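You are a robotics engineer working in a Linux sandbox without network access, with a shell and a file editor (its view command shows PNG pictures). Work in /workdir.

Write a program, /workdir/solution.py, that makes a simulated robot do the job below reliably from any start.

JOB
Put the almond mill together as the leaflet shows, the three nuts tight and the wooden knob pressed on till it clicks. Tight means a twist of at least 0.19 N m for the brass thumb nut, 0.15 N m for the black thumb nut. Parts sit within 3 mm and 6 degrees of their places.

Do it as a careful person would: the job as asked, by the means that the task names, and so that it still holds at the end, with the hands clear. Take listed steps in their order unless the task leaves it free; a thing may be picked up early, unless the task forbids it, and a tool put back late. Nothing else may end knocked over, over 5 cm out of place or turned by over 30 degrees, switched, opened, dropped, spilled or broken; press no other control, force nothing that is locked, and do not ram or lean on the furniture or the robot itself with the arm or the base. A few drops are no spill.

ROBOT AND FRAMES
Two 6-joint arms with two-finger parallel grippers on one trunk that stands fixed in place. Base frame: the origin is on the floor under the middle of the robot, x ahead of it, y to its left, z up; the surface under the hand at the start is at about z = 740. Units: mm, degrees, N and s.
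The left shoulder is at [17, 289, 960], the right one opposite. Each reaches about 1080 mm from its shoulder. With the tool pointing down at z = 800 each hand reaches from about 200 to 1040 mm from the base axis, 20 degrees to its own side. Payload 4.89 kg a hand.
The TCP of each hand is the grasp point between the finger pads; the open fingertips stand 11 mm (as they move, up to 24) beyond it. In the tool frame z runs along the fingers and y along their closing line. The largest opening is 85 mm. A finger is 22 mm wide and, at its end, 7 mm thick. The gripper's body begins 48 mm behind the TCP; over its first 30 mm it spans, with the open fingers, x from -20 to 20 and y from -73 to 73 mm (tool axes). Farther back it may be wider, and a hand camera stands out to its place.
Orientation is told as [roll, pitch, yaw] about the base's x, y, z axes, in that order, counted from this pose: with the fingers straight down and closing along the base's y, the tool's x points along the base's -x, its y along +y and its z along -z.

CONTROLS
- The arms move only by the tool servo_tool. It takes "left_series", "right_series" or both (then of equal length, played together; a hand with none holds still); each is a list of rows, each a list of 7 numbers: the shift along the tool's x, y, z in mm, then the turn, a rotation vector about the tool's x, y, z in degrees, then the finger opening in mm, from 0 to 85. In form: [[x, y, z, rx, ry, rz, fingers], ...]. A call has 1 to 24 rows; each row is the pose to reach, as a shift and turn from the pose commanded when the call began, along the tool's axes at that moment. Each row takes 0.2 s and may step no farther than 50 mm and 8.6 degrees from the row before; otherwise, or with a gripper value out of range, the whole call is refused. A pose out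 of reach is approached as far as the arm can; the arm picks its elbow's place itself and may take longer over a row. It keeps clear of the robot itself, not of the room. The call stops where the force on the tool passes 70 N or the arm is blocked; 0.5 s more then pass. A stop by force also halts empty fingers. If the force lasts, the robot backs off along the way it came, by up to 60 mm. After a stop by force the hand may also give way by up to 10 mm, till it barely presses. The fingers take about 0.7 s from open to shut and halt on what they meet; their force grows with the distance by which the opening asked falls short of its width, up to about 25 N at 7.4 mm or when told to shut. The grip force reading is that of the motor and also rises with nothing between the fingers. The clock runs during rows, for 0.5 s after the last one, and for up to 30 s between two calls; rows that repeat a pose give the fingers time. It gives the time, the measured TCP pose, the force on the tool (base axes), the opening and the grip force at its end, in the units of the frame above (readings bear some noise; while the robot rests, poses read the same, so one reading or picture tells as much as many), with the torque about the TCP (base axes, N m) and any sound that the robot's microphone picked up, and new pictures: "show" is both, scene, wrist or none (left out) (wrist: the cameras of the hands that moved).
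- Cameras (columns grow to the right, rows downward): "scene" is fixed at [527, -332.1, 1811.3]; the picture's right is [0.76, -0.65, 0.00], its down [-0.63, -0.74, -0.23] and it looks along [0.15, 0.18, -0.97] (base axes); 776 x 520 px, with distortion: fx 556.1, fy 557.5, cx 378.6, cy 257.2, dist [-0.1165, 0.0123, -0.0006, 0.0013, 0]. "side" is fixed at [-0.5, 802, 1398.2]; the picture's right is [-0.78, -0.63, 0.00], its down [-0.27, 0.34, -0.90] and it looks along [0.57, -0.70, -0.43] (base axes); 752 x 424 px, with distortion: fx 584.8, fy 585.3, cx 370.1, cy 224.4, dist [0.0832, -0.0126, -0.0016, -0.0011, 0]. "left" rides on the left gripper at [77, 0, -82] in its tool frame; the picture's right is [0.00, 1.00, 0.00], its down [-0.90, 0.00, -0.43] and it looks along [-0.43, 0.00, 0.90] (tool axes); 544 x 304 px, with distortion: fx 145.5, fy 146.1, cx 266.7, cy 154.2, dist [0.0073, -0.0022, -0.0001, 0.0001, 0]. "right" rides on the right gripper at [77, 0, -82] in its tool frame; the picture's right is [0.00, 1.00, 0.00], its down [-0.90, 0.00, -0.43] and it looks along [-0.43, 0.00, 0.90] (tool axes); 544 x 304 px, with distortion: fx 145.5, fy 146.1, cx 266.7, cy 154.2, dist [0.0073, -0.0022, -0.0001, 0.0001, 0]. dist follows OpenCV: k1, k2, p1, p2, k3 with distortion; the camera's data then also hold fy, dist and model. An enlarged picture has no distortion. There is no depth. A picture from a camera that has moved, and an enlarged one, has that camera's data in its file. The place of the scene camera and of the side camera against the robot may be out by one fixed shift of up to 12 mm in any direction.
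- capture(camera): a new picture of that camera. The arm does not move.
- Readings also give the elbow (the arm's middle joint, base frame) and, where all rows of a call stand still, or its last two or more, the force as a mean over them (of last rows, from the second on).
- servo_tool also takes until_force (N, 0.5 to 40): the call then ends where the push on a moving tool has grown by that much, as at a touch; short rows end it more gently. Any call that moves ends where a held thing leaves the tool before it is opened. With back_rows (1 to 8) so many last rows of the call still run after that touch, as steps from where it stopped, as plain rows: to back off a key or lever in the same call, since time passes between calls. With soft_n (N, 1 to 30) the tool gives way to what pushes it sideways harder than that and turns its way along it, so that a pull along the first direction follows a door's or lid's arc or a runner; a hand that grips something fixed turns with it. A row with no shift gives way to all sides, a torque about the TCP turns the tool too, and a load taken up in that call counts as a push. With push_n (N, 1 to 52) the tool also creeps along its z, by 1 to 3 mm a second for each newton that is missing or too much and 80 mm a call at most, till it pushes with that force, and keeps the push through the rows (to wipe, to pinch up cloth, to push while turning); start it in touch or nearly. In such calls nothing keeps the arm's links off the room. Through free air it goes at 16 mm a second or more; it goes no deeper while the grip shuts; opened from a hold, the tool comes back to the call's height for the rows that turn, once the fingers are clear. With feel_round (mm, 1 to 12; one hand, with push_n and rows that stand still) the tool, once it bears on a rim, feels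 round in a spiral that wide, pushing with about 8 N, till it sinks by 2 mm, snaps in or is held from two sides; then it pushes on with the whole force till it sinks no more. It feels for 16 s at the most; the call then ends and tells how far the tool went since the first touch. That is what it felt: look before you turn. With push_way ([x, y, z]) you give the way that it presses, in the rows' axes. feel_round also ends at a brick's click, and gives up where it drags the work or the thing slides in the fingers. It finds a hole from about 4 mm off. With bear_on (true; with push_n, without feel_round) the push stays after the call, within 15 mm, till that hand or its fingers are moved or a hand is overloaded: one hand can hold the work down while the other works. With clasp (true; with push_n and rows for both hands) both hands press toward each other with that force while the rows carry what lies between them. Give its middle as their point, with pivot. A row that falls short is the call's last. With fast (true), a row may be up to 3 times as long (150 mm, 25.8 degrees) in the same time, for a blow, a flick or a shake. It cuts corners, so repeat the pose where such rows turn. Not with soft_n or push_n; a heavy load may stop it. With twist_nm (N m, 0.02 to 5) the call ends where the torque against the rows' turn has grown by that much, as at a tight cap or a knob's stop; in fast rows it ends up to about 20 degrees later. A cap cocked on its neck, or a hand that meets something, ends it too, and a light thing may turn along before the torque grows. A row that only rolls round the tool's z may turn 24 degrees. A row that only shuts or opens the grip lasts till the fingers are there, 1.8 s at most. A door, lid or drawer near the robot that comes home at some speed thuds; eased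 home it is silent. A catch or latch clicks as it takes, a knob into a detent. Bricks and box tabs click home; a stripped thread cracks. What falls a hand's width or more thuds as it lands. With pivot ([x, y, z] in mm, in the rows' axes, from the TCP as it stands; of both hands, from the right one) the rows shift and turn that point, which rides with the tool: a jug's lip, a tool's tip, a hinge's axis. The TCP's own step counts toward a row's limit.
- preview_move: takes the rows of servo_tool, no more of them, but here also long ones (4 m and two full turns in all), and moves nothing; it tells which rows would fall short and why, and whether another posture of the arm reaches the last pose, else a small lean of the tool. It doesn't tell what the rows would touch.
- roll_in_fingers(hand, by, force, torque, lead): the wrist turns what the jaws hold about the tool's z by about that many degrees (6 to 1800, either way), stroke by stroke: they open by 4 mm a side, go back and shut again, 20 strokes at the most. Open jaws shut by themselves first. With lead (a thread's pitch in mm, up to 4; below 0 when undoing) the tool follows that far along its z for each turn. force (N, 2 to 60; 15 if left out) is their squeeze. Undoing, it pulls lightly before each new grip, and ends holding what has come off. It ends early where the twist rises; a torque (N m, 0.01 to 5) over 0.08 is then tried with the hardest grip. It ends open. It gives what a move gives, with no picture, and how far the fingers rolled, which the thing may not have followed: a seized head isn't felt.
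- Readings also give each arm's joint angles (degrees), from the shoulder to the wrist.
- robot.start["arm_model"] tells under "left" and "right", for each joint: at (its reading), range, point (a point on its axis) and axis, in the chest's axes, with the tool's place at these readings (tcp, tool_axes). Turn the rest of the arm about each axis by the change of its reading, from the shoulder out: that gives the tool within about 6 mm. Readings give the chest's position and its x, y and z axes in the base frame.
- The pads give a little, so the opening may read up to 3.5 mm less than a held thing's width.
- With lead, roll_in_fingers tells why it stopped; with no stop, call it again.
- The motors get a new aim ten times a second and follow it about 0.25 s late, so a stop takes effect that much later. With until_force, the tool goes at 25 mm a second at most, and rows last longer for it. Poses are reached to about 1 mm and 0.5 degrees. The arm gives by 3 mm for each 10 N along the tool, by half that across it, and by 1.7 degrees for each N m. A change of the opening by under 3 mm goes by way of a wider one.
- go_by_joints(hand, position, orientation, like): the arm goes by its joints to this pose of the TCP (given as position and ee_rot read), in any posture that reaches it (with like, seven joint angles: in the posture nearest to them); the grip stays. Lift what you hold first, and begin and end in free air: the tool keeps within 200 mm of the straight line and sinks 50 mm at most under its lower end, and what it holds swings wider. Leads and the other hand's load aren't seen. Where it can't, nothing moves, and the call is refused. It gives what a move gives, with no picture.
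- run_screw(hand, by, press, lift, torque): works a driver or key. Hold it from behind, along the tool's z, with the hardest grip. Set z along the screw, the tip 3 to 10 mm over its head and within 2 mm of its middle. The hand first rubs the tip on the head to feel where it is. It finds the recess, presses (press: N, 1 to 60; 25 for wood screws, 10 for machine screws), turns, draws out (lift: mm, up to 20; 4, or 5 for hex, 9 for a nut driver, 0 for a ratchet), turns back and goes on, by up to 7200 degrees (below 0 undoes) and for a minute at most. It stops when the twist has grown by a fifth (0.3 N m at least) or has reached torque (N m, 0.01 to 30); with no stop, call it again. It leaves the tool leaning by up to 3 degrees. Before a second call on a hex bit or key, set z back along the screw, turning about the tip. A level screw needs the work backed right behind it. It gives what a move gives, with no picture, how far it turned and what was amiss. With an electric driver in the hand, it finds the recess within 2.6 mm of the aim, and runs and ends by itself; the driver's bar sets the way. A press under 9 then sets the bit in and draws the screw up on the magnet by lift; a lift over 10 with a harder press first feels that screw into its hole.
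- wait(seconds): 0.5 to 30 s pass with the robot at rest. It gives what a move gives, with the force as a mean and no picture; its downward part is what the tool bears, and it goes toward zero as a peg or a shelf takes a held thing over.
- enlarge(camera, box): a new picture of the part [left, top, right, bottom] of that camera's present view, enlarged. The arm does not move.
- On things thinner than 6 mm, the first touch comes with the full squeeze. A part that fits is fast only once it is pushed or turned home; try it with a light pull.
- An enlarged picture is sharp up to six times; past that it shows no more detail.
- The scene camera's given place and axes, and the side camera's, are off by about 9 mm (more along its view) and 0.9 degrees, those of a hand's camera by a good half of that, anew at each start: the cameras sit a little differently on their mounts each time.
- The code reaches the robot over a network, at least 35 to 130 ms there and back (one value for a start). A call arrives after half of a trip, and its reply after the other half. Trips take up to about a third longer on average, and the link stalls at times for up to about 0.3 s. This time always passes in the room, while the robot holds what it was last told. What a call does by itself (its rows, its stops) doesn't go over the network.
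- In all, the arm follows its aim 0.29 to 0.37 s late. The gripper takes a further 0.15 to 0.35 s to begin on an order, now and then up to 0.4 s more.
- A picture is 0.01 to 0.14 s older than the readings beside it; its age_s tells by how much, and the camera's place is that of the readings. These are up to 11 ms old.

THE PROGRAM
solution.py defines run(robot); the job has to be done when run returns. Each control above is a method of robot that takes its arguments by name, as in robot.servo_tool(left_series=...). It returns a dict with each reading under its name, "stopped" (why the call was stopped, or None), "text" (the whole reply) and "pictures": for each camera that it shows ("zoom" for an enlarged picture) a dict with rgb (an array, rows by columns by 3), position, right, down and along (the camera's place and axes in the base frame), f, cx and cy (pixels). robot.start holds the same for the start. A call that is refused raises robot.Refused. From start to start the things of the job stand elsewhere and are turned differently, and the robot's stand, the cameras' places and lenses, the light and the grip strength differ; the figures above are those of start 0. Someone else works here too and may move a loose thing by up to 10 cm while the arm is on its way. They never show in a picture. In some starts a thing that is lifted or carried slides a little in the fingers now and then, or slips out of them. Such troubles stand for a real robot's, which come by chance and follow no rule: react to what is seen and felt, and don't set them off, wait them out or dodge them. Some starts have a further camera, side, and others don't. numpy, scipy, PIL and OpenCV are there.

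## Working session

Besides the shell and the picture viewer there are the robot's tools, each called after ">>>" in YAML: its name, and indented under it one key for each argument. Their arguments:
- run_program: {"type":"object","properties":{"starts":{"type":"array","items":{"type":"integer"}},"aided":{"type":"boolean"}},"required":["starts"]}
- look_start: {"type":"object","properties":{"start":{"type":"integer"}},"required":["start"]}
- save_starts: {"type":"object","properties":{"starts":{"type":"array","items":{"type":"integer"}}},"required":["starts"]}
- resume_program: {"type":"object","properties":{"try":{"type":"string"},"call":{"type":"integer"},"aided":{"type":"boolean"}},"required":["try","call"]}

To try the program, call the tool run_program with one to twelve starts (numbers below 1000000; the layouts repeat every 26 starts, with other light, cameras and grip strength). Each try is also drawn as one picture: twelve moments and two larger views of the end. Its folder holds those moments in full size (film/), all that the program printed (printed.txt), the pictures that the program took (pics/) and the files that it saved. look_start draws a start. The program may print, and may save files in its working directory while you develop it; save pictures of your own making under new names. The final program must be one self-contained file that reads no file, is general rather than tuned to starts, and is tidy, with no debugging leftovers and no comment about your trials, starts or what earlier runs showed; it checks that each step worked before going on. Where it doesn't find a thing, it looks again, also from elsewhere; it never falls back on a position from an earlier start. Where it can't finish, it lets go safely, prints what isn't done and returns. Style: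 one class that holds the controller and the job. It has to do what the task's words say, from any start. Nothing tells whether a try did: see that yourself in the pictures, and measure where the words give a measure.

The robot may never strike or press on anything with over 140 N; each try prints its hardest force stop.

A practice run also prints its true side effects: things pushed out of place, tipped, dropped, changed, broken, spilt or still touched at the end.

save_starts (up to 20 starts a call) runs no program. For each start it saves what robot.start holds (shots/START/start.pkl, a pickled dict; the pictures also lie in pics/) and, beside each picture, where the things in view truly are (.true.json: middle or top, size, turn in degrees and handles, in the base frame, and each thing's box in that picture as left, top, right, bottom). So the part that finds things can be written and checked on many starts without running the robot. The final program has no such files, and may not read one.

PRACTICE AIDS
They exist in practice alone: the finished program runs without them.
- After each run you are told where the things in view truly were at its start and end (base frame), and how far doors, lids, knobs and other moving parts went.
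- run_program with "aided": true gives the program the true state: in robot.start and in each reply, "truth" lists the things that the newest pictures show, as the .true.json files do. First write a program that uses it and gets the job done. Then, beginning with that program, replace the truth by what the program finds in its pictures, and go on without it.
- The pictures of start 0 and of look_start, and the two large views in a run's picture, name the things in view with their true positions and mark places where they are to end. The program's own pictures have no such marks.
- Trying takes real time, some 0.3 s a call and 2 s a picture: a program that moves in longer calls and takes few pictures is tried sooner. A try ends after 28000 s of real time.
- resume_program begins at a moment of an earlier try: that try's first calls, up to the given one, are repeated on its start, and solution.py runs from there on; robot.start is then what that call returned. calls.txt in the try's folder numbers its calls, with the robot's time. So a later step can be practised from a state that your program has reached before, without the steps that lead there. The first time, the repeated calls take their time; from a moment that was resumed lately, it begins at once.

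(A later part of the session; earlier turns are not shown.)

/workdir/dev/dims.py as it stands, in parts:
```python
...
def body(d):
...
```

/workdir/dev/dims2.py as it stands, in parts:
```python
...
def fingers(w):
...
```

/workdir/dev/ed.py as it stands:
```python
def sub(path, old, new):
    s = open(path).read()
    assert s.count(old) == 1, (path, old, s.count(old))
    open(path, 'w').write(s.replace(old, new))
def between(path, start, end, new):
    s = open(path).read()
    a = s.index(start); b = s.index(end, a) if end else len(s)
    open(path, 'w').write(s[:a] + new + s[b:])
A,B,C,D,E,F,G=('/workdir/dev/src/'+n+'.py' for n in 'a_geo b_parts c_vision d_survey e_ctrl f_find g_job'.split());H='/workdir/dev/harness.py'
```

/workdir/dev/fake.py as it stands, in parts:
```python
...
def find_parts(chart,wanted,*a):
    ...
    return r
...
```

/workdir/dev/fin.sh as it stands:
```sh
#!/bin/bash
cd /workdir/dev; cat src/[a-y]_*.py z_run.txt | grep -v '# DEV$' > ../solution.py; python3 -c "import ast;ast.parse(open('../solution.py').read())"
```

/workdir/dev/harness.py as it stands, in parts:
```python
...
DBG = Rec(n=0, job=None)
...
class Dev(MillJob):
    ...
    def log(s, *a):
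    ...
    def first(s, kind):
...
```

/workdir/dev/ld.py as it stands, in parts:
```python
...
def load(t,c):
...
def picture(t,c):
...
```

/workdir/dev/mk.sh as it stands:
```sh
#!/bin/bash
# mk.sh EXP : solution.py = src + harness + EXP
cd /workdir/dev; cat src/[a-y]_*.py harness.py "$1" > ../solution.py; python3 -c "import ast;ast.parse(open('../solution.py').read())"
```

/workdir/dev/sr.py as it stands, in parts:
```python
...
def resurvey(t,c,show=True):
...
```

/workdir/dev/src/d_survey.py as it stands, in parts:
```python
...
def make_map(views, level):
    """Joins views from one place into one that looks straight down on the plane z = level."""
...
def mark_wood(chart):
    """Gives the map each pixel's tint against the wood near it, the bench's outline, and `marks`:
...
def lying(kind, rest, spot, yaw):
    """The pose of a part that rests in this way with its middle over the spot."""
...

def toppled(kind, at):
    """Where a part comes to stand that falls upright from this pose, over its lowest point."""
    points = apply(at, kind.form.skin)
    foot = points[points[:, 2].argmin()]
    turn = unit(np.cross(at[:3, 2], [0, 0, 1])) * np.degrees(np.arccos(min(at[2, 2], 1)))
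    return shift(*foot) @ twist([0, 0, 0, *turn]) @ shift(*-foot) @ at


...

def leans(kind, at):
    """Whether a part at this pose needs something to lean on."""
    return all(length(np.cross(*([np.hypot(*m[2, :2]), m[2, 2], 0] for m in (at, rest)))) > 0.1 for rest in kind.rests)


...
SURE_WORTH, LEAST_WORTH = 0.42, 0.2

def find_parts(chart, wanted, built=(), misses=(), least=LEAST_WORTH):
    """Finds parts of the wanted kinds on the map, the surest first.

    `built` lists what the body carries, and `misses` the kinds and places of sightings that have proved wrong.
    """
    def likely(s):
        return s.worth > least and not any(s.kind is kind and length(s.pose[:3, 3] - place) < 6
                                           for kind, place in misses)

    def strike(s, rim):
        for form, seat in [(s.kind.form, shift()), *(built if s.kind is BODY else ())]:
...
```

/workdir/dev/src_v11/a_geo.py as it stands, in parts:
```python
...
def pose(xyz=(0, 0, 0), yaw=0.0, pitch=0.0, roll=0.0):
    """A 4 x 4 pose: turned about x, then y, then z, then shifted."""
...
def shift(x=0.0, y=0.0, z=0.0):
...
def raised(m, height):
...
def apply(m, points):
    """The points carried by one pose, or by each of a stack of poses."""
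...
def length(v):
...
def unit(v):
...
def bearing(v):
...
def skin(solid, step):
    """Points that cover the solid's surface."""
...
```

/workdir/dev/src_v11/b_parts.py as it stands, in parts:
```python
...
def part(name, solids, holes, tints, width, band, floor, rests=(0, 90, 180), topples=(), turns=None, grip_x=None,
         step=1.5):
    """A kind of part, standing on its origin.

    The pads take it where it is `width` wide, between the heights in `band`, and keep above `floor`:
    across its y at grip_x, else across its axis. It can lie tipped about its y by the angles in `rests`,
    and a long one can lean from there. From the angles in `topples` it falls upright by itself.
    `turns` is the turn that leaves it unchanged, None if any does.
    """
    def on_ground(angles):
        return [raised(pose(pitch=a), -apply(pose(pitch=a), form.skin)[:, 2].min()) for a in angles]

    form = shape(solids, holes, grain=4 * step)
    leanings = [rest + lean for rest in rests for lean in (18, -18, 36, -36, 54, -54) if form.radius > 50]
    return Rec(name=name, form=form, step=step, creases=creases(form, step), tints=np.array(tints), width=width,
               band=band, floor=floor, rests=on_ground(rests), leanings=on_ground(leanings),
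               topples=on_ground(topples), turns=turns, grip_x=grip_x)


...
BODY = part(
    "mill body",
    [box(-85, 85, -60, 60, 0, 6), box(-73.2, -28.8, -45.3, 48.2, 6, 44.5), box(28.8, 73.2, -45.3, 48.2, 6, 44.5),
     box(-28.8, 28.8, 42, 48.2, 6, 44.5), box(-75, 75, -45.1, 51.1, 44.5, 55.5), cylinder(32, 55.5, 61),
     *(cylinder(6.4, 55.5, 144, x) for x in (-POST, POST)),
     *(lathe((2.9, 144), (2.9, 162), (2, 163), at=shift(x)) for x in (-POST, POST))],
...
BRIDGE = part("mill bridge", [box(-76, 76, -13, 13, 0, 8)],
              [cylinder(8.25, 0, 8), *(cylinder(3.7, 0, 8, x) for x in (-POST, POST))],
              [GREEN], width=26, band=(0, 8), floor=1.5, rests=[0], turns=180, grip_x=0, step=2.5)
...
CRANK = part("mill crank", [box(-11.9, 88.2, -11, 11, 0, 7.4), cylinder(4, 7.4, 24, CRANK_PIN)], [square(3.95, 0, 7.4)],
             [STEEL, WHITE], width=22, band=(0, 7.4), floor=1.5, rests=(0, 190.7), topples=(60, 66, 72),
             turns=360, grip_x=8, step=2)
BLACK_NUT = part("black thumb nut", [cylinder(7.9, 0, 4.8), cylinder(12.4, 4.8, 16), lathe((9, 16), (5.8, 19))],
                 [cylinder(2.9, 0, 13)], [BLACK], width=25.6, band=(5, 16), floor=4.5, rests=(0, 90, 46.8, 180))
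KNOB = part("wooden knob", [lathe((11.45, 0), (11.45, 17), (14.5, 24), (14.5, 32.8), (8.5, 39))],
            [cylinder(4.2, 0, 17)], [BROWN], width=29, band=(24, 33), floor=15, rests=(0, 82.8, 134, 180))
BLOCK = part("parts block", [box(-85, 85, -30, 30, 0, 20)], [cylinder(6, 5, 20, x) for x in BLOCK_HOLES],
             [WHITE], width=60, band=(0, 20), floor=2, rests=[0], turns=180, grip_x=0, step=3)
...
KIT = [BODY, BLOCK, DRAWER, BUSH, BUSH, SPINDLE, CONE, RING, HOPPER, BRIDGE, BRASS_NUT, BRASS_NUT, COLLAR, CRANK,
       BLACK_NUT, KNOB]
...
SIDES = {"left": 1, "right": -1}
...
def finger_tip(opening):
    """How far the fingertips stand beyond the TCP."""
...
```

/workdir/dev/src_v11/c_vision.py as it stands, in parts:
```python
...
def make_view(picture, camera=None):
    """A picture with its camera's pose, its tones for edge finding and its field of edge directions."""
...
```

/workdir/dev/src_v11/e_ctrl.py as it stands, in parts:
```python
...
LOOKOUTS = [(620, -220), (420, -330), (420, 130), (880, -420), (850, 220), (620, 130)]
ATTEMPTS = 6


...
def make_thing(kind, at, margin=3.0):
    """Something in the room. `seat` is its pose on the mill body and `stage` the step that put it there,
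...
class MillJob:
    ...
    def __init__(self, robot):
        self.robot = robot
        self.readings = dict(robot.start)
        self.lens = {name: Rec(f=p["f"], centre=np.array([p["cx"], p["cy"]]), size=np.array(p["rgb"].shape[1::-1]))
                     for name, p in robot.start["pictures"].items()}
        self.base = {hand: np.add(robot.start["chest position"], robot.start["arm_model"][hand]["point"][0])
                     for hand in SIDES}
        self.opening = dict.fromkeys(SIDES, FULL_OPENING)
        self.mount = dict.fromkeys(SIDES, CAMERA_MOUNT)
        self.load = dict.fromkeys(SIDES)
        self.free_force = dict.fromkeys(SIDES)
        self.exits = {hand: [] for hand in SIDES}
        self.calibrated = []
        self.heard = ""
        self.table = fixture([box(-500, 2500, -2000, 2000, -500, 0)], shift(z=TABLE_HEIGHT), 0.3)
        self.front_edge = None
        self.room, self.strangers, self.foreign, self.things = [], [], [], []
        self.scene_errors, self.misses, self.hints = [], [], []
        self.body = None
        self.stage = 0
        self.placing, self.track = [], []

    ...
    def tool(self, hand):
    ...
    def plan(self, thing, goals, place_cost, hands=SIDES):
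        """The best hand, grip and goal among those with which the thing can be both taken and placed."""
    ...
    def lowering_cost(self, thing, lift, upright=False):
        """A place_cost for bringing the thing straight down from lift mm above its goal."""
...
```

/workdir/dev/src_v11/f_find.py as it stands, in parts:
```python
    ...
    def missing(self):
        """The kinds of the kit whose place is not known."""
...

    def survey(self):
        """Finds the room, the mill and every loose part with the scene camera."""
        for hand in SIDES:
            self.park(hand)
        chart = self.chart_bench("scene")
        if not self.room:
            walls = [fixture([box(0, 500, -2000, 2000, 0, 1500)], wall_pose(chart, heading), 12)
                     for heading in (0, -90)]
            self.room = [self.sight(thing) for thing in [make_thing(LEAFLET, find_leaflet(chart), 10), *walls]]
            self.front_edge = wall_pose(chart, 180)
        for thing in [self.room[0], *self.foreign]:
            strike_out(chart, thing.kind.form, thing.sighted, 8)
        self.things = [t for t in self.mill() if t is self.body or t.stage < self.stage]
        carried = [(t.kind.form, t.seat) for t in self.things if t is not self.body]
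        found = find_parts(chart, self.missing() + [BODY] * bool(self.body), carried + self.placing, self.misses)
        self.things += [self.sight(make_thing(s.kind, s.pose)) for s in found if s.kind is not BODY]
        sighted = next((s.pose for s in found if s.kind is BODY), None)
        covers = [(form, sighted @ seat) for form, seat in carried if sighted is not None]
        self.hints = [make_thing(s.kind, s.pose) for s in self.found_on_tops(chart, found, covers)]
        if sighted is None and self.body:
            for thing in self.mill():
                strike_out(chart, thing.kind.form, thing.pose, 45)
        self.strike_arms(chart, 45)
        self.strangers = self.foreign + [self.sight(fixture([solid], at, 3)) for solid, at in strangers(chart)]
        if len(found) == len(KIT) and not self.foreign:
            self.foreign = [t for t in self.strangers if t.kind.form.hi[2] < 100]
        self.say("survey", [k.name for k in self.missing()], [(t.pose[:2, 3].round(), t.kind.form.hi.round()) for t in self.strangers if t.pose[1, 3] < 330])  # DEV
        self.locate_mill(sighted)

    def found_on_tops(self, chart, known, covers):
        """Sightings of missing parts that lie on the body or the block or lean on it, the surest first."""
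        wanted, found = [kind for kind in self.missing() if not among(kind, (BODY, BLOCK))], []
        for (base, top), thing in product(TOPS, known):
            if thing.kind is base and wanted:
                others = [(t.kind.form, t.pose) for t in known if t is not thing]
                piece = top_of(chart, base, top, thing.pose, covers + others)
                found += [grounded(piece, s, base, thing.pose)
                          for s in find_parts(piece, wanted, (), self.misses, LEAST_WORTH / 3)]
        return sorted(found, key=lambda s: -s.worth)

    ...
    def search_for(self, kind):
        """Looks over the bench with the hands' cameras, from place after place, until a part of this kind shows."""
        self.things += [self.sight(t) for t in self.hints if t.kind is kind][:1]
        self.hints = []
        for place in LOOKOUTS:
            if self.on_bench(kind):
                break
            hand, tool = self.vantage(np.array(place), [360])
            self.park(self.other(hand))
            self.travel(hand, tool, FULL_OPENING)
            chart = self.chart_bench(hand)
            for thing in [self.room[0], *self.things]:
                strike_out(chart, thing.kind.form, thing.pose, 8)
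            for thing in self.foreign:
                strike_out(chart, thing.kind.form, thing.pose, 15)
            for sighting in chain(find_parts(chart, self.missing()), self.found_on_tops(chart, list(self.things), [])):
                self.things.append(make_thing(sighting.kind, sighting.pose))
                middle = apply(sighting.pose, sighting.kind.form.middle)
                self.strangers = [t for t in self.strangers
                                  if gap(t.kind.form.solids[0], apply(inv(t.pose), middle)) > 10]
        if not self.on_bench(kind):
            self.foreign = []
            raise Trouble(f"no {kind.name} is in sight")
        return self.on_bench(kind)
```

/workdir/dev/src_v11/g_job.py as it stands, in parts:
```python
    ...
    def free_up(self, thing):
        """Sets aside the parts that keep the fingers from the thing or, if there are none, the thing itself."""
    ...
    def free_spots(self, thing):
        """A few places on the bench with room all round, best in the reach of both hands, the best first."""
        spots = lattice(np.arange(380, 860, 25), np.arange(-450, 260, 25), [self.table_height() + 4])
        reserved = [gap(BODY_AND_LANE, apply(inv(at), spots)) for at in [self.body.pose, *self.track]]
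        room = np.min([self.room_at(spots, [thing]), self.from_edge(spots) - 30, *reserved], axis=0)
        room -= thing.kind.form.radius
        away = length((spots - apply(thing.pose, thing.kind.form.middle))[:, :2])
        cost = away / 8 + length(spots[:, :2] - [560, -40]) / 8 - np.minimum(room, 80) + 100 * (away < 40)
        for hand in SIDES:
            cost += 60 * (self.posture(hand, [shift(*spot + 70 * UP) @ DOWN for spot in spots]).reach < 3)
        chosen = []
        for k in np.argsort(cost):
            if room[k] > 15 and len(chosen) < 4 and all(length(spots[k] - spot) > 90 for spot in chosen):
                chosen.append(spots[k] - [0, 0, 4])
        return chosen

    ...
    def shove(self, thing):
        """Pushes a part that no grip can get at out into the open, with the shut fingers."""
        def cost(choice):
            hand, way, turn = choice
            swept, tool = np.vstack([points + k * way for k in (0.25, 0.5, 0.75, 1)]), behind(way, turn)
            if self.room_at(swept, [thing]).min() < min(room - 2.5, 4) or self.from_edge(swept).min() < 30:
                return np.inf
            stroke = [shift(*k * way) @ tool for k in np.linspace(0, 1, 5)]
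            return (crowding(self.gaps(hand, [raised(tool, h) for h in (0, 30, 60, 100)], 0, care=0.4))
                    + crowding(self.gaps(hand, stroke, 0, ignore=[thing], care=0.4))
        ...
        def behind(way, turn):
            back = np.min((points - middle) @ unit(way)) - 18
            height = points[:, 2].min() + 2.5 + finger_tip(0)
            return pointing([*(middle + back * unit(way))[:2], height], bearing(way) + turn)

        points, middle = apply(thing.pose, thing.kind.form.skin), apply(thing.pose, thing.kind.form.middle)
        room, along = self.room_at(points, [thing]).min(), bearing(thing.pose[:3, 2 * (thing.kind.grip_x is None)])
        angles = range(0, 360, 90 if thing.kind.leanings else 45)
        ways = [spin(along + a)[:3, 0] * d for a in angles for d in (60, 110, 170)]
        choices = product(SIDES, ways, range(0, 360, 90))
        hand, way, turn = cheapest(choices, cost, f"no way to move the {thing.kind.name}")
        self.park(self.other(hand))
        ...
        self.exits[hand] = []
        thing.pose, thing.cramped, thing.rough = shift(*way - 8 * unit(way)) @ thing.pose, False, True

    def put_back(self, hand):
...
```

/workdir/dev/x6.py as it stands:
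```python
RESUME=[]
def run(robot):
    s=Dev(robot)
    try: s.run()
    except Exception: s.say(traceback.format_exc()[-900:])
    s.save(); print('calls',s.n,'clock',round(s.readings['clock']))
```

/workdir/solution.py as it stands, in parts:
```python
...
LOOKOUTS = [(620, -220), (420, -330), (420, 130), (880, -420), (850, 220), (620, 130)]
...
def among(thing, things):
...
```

View /workdir/dev/a.png

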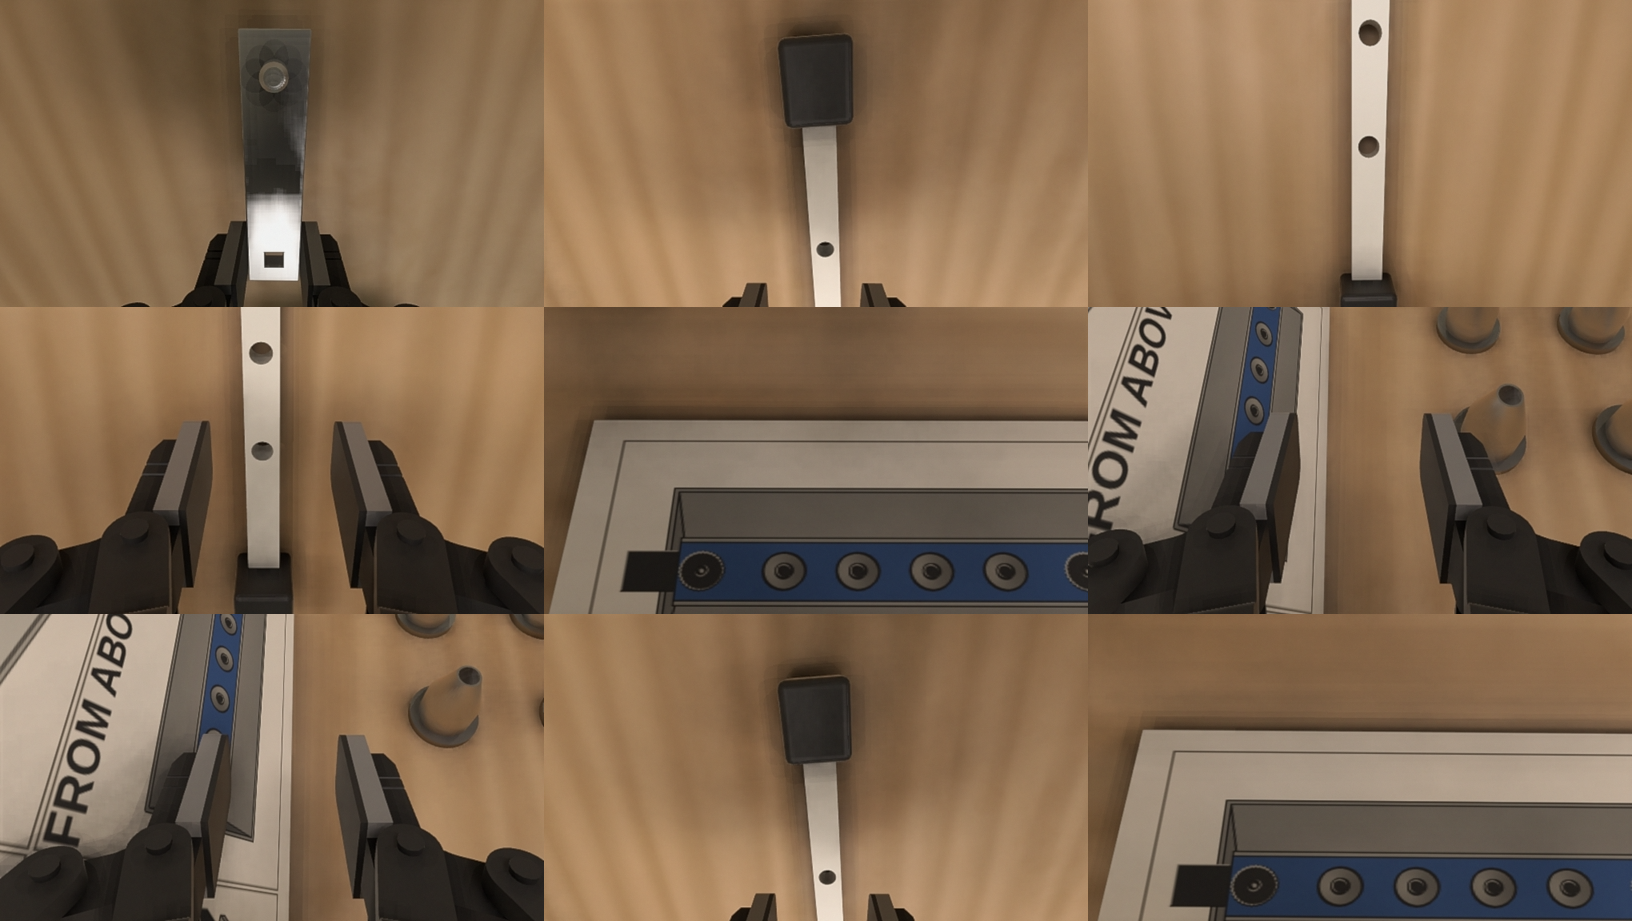

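```bash
cd /workdir/dev; python3 - <<'E'
from ed import *
sub(B, """    and a long one can lean from there. From the angles in `topples` it falls upright by itself.
""", """    and a long one can lean from there. From the angles in `topples` it falls upright by itself.
    A flat bar can also lie on either long edge.
""")
sub(B, """    return Rec(name=name, form=form, step=step,""", """    flat_bar = grip_x is not None and band[1] < 10
    edgeways = [raised(pose(roll=a), width / 2) for a in (90, -90) if flat_bar]
    return Rec(name=name, form=form, step=step,""")
sub(B, """rests=on_ground(rests), leanings""", """rests=on_ground(rests) + edgeways, leanings""")
sub(D, """def leans(kind, at):""", """def on_edge(kind, at):
    return kind.grip_x is not None and abs(at[2, 1]) > 0.97


def leans(kind, at):""")
sub(D, """def find_parts(chart, wanted, built=(), misses=(), least=LEAST_WORTH):
    \"\"\"Finds parts of the wanted kinds on the map, the surest first.
""", """def find_parts(chart, wanted, ours, built=(), misses=(), least=LEAST_WORTH):
    \"\"\"Finds parts of the wanted kinds on the map, the surest first, among the sightings that `ours` accepts.
""")
sub(D, """        return s.worth > least and not any(s.kind is kind and length(s.pose[:3, 3] - place) < 6
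                                           for kind, place in misses)
""", """        return s.worth > least and ours(s) and not any(s.kind is kind and length(s.pose[:3, 3] - place) < 6
                                                       for kind, place in misses)
""")
sub(E, """        self.front_edge = None
""", """        self.front_edge = self.kit_area = None
""")
sub(F, """    def survey(self):""", """    def ours(self, sighting):
        \"\"\"Whether a sighting can be of the mill's kit: far from where that lay, only a clear one of a rolling part.\"\"\"
        if self.kit_area is None:
            return True
        middle = apply(sighting.pose, sighting.kind.form.middle)[:2]
        near = length(np.clip(middle, *self.kit_area) - middle) < STRAYING
        return near or sighting.kind.grip_x is None and sighting.worth > SURE_WORTH

    def survey(self):""")
sub(F, """        found = find_parts(chart, self.missing() + [BODY] * bool(self.body), carried + self.placing, self.misses)
""", """        wanted = self.missing() + [BODY] * bool(self.body)
        found = find_parts(chart, wanted, self.ours, carried + self.placing, self.misses)
        if self.kit_area is None and len(found) > len(KIT) / 2:
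            places = np.array([s.pose[:2, 3] for s in found] + [BENCH_MIDDLE])
            self.kit_area = places.min(0), places.max(0)
""")
sub(F, "find_parts(piece, wanted, (), self.misses,", "find_parts(piece, wanted, self.ours, (), self.misses,")
sub(F, """            for sighting in chain(find_parts(chart, self.missing()), self.found_on_tops(chart, list(self.things), [])):
""", """            found = find_parts(chart, self.missing(), self.ours)
            for sighting in found + self.found_on_tops(chart, list(self.things), []):
""")
sub(E, "ATTEMPTS = 6\n", "BENCH_MIDDLE, STRAYING = (560, -40), 125.0\nATTEMPTS = 6\n")
sub(G, "length(spots[:, :2] - [560, -40])", "length(spots[:, :2] - BENCH_MIDDLE)")
sub(G, '''"""Pushes a part that no grip can get at out into the open, with the shut fingers."""''',
       '''"""With the shut fingers, pushes a part that no grip can get at into the open, or a bar off its edge."""''')
sub(G, """            height = points[:, 2].min() + 2.5 + finger_tip(0)
""", """            height = points[:, 2].min() + (thing.kind.width - 5 if tipping else 2.5) + finger_tip(0)
""")
sub(G, """        choices = product(SIDES, ways, range(0, 360, 90))
""", """        tipping = on_edge(thing.kind, thing.pose)
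        if tipping:
            ways = [-unit(thing.pose[:3, 2] * [1, 1, 0]) * (thing.kind.form.hi[2] + 22)]
        choices = product(SIDES, ways, range(0, 360, 90))
""")
sub(G, """        thing.pose, thing.cramped, thing.rough = shift(*way - 8 * unit(way)) @ thing.pose, False, True
""", """        thing.pose = toppled(thing.kind, thing.pose) if tipping else shift(*way - 8 * unit(way)) @ thing.pose
        thing.cramped, thing.rough = False, True
""")
sub(D, """    foot = points[points[:, 2].argmin()]
""", """    foot = points[(points[:, 2] + 0.01 * kind.form.skin[:, 2]).argmin()]
""")
E
./mk.sh x6.py; cat > t24.py <<'E'
exec(open('/workdir/dev/ld.py').read())
t='040_start232'
def chart_of(c):
    ch=make_map([make_view(picture(t,c+k),None) for k in range(9)],740.); mark_wood(ch); return ch
ch=chart_of(487)
for name,ours in (('all',lambda s:True),('near',lambda s:s.pose[1,3]<330)):
    ch=chart_of(487)
    for s in find_parts(ch,[BODY,BLOCK,CRANK,BLACK_NUT,KNOB],ours): print(name,s.kind.name,apply(s.pose,s.kind.form.middle),s.pose[2,:3],round(s.worth,2),round(bearing(s.pose[:3,0])))
s=load('039_start220',300); s.kit_area=None; s.say=print; DBG.job=None
for kind in (CRANK,BRIDGE):
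  for rest in kind.rests[-2:]:
    th=make_thing(kind,lying(kind,rest,[520,-330,740],-41)); th.rough=False
    s.things=[x for x in s.things if x.seat is not None]+[th]
    s.park=lambda h:None; s.travel=lambda h,g,o=None:print(' travel',h,g[:3,3]); s.touch=lambda h,g,*a:print(' touch',(g[:3,3]-(s.tool(h)[:3,3] if a[0]==6 else 0))); s.line=lambda *a:None
    t0=time.time(); print(kind.name,th.pose[:3,2],s.plan(th,[s.body.pose@shift(z=200)],s.lowering_cost(th,30))); s.free_up(th); print(' ->',apply(th.pose,kind.form.middle),th.pose[2,2:],round(time.time()-t0,1))
E
(OMP_NUM_THREADS=1 timeout 100 python3 fake.py 6 2>&1 | tail -4) & OMP_NUM_THREADS=1 timeout 100 python3 t24.py 2>&1 | tail -32; wait
```

```text
survey ['mill body'] []
The mill is put together.
calls 304 clock 408
23s draw:l0 draw:l15 bush:l0 spin:l0 cone:l45 ring:l60 hopp:r30 brid:r0 nut:r0 nut:r0 bush:l0 coll:r0 cran:r0 nut:r0 cran:l67 knob:r0 [2, 1, 3, 1, 1, 1, 1, 1, 1, 1, 1, 1, 0, 0]
all parts block [723.56  38.9  750.  ] [0. 0. 1.] 0.58 86
all mill crank [ 421.37 -284.11  751.  ] [0. 1. 0.] 0.54 -42
all mill body [ 497.43 -133.12  821.5 ] [0. 0. 1.] 0.27 -90
all black thumb nut [ 600.56 -140.39  749.5 ] [0. 0. 1.] 0.53 0
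all wooden knob [ 337.95 -383.02  759.5 ] [0. 0. 1.] 0.39 0
near parts block [723.56  38.9  750.  ] [0. 0. 1.] 0.58 86
near mill crank [ 421.37 -284.11  751.  ] [0. 1. 0.] 0.54 -42
near mill body [ 497.43 -133.12  821.5 ] [0. 0. 1.] 0.27 -90
near black thumb nut [ 600.56 -140.39  749.5 ] [0. 0. 1.] 0.53 0
near wooden knob [ 337.95 -383.02  759.5 ] [0. 0. 1.] 0.39 0
mill crank [-0.66 -0.75  0.  ] None
 travel right [ 500.32 -352.64  881.57]
 touch [ 500.32 -352.64  781.57]
 touch [30.51 35.09  0.  ]
 -> [ 535.09 -312.64  752.  ] [  1. 740.] 3.5
mill crank [0.66 0.75 0.  ] None
 travel right [ 539.68 -307.36  881.57]
 touch [ 539.68 -307.36  781.57]
 touch [-30.51 -35.09   0.  ]
 -> [ 504.91 -347.36  752.  ] [  1. 740.] 2.9
mill bridge [-0.66 -0.75  0.  ] None
 travel right [ 505.57 -346.6   885.57]
 touch [ 505.57 -346.6   785.57]
 touch [20.01 23.02  0.  ]
 -> [ 531.15 -317.17  744.  ] [  1. 740.] 1.0
mill bridge [0.66 0.75 0.  ] None
 travel right [ 534.43 -313.4   885.57]
 touch [ 534.43 -313.4   785.57]
 touch [-20.01 -23.02   0.  ]
 -> [ 508.85 -342.83  744.  ] [  1. 740.] 1.0
```

```bash
cd /workdir/dev; python3 - <<'E'
from ed import *
sub(F, "[s.pose[:2, 3] for s in found] + [BENCH_MIDDLE])", "[s.pose[:2, 3] for s in found] + LOOKOUTS)")
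E
./mk.sh x6.py; cat > t25.py <<'E'
exec(open('/workdir/dev/sr.py').read().split("if __name__")[0])
Dev.kit_area=None
s,ch=resurvey('039_start214',int([l for l in open('/workdir/runs/039_start214/log.txt') if 'survey/chart_bench' in l][0].split()[0]),False); print(s.kit_area,[k.name for k in s.missing()],[(t.kind.name,t.pose[2,2].round(2)) for t in s.things if t.kind in (CRANK,BRIDGE)] if 0 else [(t.kind.name,t.pose[2,2].round(2)) for t in s.things if among(t.kind,(CRANK,BRIDGE))])
Dev.kit_area=s.kit_area
c=int([l for l in open('/workdir/runs/039_start219/log.txt') if 'survey/chart_bench' in l][9].split()[0]); s,ch=resurvey('039_start219',c,False)
E
OMP_NUM_THREADS=1 timeout 60 python3 t25.py 2>&1 | grep -v " off " | tail -12; ./fin.sh; awk 'length>120' ../solution.py; python3 lint.py; cp -r src src_v12; cp ../solution.py final_v12.py
```

```text
survey ['mill body'] []
body [750.57 -25.65 740.  ]
time 22.5
hints []
(array([ 420., -420.]), array([953.67, 292.94])) ['mill body'] [('mill bridge', np.float64(1.0)), ('mill crank', np.float64(1.0))]
survey ['mill hopper'] [(array([ 529., -133.]), array([10., 21., 46.]))]
body [ 810.83 -107.71  739.99]
time 18.3
hints []
unused top []
unused methods ['__init__']
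undefined self set() unused attrs set()
undefined x in top
```

```bash
cd /workdir; cmp solution.py dev/final_v12.py && echo same; ls runs | tail -3
```

```text
same
040_start231
040_start232
040_start233
```

>>> run_program:
  starts: [300,304,309,313]

```text
start 300: the program ran to its end; ended at 1115 s after 593 calls; force stops 0; side effects: none; picture: runs/041_start300/film.png
truly, at the start (base frame, mm): mill body middle [728.0, -162.0, 821.0], turned -30.0 degrees; flour drawer middle [539.0, -287.0, 760.0], turned -84.0 degrees; bronze bush middle [849.0, 5.0, 748.0], turned 142.0 degrees; mill spindle middle [804.0, 21.0, 816.0], turned -88.0 degrees; grinding cone middle [616.0, -30.0, 751.0], turned -110.0 degrees; grinding ring middle [725.0, -13.0, 755.0], turned -5.0 degrees; mill hopper middle [762.0, -330.0, 766.0], turned -104.0 degrees; mill bridge middle [534.0, -507.0, 744.0], turned 174.0 degrees; bronze bush middle [718.0, 150.0, 748.0], turned -8.0 degrees; red collar middle [807.0, -534.0, 746.0], turned -150.0 degrees; mill crank middle [520.0, -75.0, 752.0], turned -54.0 degrees; brass thumb nut middle [921.0, -507.0, 747.0], turned -116.0 degrees; brass thumb nut middle [677.0, -362.0, 747.0], turned 33.0 degrees; black thumb nut middle [770.0, 211.0, 749.0], turned -125.0 degrees; wooden knob middle [674.0, -424.0, 759.0], turned 139.0 degrees
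truly, at the end (base frame, mm): mill body middle [728.0, -162.0, 821.0], turned -30.0 degrees; flour drawer middle [720.0, -177.0, 768.0], turned -30.0 degrees; bronze bush middle [729.0, -163.0, 892.0], turned 166.0 degrees; mill spindle middle [729.0, -163.0, 861.0], turned 18.0 degrees; grinding cone middle [728.0, -161.0, 820.0], turned 18.0 degrees; grinding ring middle [727.0, -162.0, 811.0], turned -4.0 degrees; mill hopper middle [727.0, -162.0, 844.0], turned -148.0 degrees; mill bridge middle [728.0, -163.0, 888.0], turned 150.0 degrees; bronze bush middle [728.0, -161.0, 797.0], turned 15.0 degrees; red collar middle [729.0, -164.0, 907.0], turned -105.0 degrees; mill crank middle [745.0, -199.0, 925.0], turned -65.0 degrees; brass thumb nut middle [674.0, -131.0, 899.0], turned -104.0 degrees; brass thumb nut middle [782.0, -193.0, 899.0], turned 26.0 degrees; black thumb nut middle [729.0, -164.0, 931.0], turned -115.0 degrees; wooden knob middle [761.0, -234.0, 939.0], turned 163.0 degrees
Trouble with the drawer: the flour drawer is not where it was
The mill is put together.

start 304: the program ran to its end; ended at 1205 s after 629 calls; force stops 0; side effects: none; picture: runs/041_start304/film.png
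truly, at the start (base frame, mm): mill body middle [662.0, -60.0, 821.0], turned -90.0 degrees; flour drawer middle [529.0, 165.0, 760.0], turned -7.0 degrees; bronze bush middle [798.0, 262.0, 748.0], turned -117.0 degrees; mill spindle middle [777.0, 99.0, 816.0], turned -80.0 degrees; grinding cone middle [729.0, -181.0, 751.0], turned -92.0 degrees; grinding ring middle [667.0, 277.0, 755.0], turned 163.0 degrees; mill hopper middle [776.0, -439.0, 766.0], turned -97.0 degrees; mill bridge middle [683.0, -295.0, 744.0], turned 168.0 degrees; bronze bush middle [622.0, 204.0, 748.0], turned 85.0 degrees; red collar middle [641.0, -214.0, 746.0], turned -131.0 degrees; mill crank middle [550.0, -462.0, 752.0], turned -54.0 degrees; brass thumb nut middle [555.0, -230.0, 747.0], turned 90.0 degrees; brass thumb nut middle [679.0, -490.0, 747.0], turned 45.0 degrees; black thumb nut middle [494.0, -126.0, 749.0], turned -125.0 degrees; wooden knob middle [540.0, 4.0, 759.0], turned -23.0 degrees; parts block middle [768.0, 149.0, 750.0], turned -80.0 degrees
truly, at the end (base frame, mm): mill body middle [662.0, -60.0, 821.0], turned -90.0 degrees; flour drawer middle [646.0, -61.0, 768.0], turned -90.0 degrees; bronze bush middle [662.0, -60.0, 892.0], turned -164.0 degrees; mill spindle middle [662.0, -60.0, 861.0], turned 48.0 degrees; grinding cone middle [663.0, -59.0, 820.0], turned -42.0 degrees; grinding ring middle [662.0, -60.0, 811.0], turned 133.0 degrees; mill hopper middle [662.0, -59.0, 844.0], turned -54.0 degrees; mill bridge middle [662.0, -59.0, 888.0], turned -89.0 degrees; bronze bush middle [663.0, -59.0, 796.0], turned 47.0 degrees; red collar middle [662.0, -60.0, 907.0], turned -124.0 degrees; mill crank middle [639.0, -92.0, 925.0], turned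 -125.0 degrees; brass thumb nut middle [662.0, -122.0, 899.0], turned 101.0 degrees; brass thumb nut middle [662.0, 2.0, 899.0], turned 71.0 degrees; black thumb nut middle [661.0, -61.0, 931.0], turned -156.0 degrees; wooden knob middle [617.0, -123.0, 940.0], turned -28.0 degrees
Trouble with the drawer: the flour drawer is not where it was
Trouble with the red collar: the red collar left the fingers
The mill is put together.

start 309: the program ran to its end; ended at 1078 s after 593 calls; force stops 0; side effects: none; picture: runs/041_start309/film.png
truly, at the start (base frame, mm): mill body middle [671.0, -202.0, 821.0], turned -97.0 degrees; flour drawer middle [630.0, -36.0, 760.0], turned -128.0 degrees; bronze bush middle [498.0, -2.0, 748.0], turned -140.0 degrees; mill spindle middle [738.0, 1.0, 816.0], turned -91.0 degrees; grinding cone middle [485.0, 114.0, 751.0], turned -106.0 degrees; grinding ring middle [813.0, 189.0, 755.0], turned 73.0 degrees; mill hopper middle [484.0, -373.0, 766.0], turned 26.0 degrees; mill bridge middle [780.0, -531.0, 744.0], turned 48.0 degrees; bronze bush middle [569.0, -157.0, 748.0], turned -4.0 degrees; red collar middle [684.0, -461.0, 746.0], turned 147.0 degrees; mill crank middle [549.0, -237.0, 752.0], turned -117.0 degrees; brass thumb nut middle [608.0, -376.0, 747.0], turned -116.0 degrees; brass thumb nut middle [531.0, -467.0, 747.0], turned -81.0 degrees; black thumb nut middle [620.0, 70.0, 749.0], turned 156.0 degrees; wooden knob middle [704.0, -347.0, 759.0], turned -64.0 degrees; parts block middle [738.0, 51.0, 750.0], turned -91.0 degrees
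truly, at the end (base frame, mm): mill body middle [671.0, -202.0, 821.0], turned -97.0 degrees; flour drawer middle [655.0, -200.0, 768.0], turned -97.0 degrees; bronze bush middle [672.0, -201.0, 796.0], turned -132.0 degrees; mill spindle middle [672.0, -202.0, 861.0], turned -51.0 degrees; grinding cone middle [672.0, -201.0, 820.0], turned -51.0 degrees; grinding ring middle [672.0, -202.0, 811.0], turned 51.0 degrees; mill hopper middle [672.0, -203.0, 844.0], turned 79.0 degrees; mill bridge middle [672.0, -202.0, 888.0], turned 83.0 degrees; bronze bush middle [672.0, -202.0, 892.0], turned -52.0 degrees; red collar middle [672.0, -203.0, 907.0], turned 160.0 degrees; mill crank middle [645.0, -230.0, 925.0], turned -134.0 degrees; brass thumb nut middle [664.0, -263.0, 899.0], turned -117.0 degrees; brass thumb nut middle [679.0, -140.0, 899.0], turned -64.0 degrees; black thumb nut middle [671.0, -203.0, 931.0], turned 109.0 degrees; wooden knob middle [618.0, -258.0, 940.0], turned -62.0 degrees; slide valve middle [545.0, 464.0, 754.0], turned -90.0 degrees
The mill is put together.

start 313: the program ran to its end; ended at 1100 s after 576 calls; force stops 0; side effects: none; picture: runs/041_start313/film.png
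truly, at the start (base frame, mm): mill body middle [655.0, -170.0, 821.0], turned -90.0 degrees; flour drawer middle [511.0, -51.0, 760.0], turned 120.0 degrees; bronze bush middle [690.0, 179.0, 748.0], turned -34.0 degrees; mill spindle middle [669.0, 1.0, 816.0], turned -115.0 degrees; grinding cone middle [787.0, 73.0, 751.0], turned -175.0 degrees; grinding ring middle [412.0, 72.0, 755.0], turned -133.0 degrees; mill hopper middle [659.0, -320.0, 766.0], turned -76.0 degrees; mill bridge middle [474.0, -350.0, 744.0], turned 49.0 degrees; bronze bush middle [769.0, -194.0, 748.0], turned 82.0 degrees; red collar middle [590.0, -557.0, 746.0], turned -4.0 degrees; mill crank middle [532.0, -201.0, 752.0], turned 38.0 degrees; brass thumb nut middle [739.0, -386.0, 747.0], turned 20.0 degrees; brass thumb nut middle [651.0, -505.0, 747.0], turned 97.0 degrees; black thumb nut middle [561.0, 87.0, 749.0], turned 130.0 degrees; wooden knob middle [753.0, -540.0, 759.0], turned 87.0 degrees; parts block middle [690.0, 46.0, 750.0], turned -115.0 degrees
truly, at the end (base frame, mm): mill body middle [655.0, -170.0, 821.0], turned -90.0 degrees; flour drawer middle [638.0, -170.0, 768.0], turned -90.0 degrees; bronze bush middle [655.0, -171.0, 892.0], turned -73.0 degrees; mill spindle middle [655.0, -171.0, 861.0], turned -42.0 degrees; grinding cone middle [655.0, -170.0, 820.0], turned -43.0 degrees; grinding ring middle [655.0, -170.0, 811.0], turned 48.0 degrees; mill hopper middle [655.0, -171.0, 844.0], turned -16.0 degrees; mill bridge middle [655.0, -171.0, 888.0], turned 90.0 degrees; bronze bush middle [655.0, -170.0, 796.0], turned 105.0 degrees; red collar middle [654.0, -171.0, 907.0], turned 3.0 degrees; mill crank middle [632.0, -203.0, 925.0],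 turned -125.0 degrees; brass thumb nut middle [655.0, -232.0, 899.0], turned 31.0 degrees; brass thumb nut middle [655.0, -108.0, 899.0], turned 125.0 degrees; black thumb nut middle [654.0, -172.0, 931.0], turned 84.0 degrees; wooden knob middle [610.0, -235.0, 940.0], turned 112.0 degrees; slide valve middle [545.0, 464.0, 754.0], turned -90.0 degrees
The mill is put together.
```

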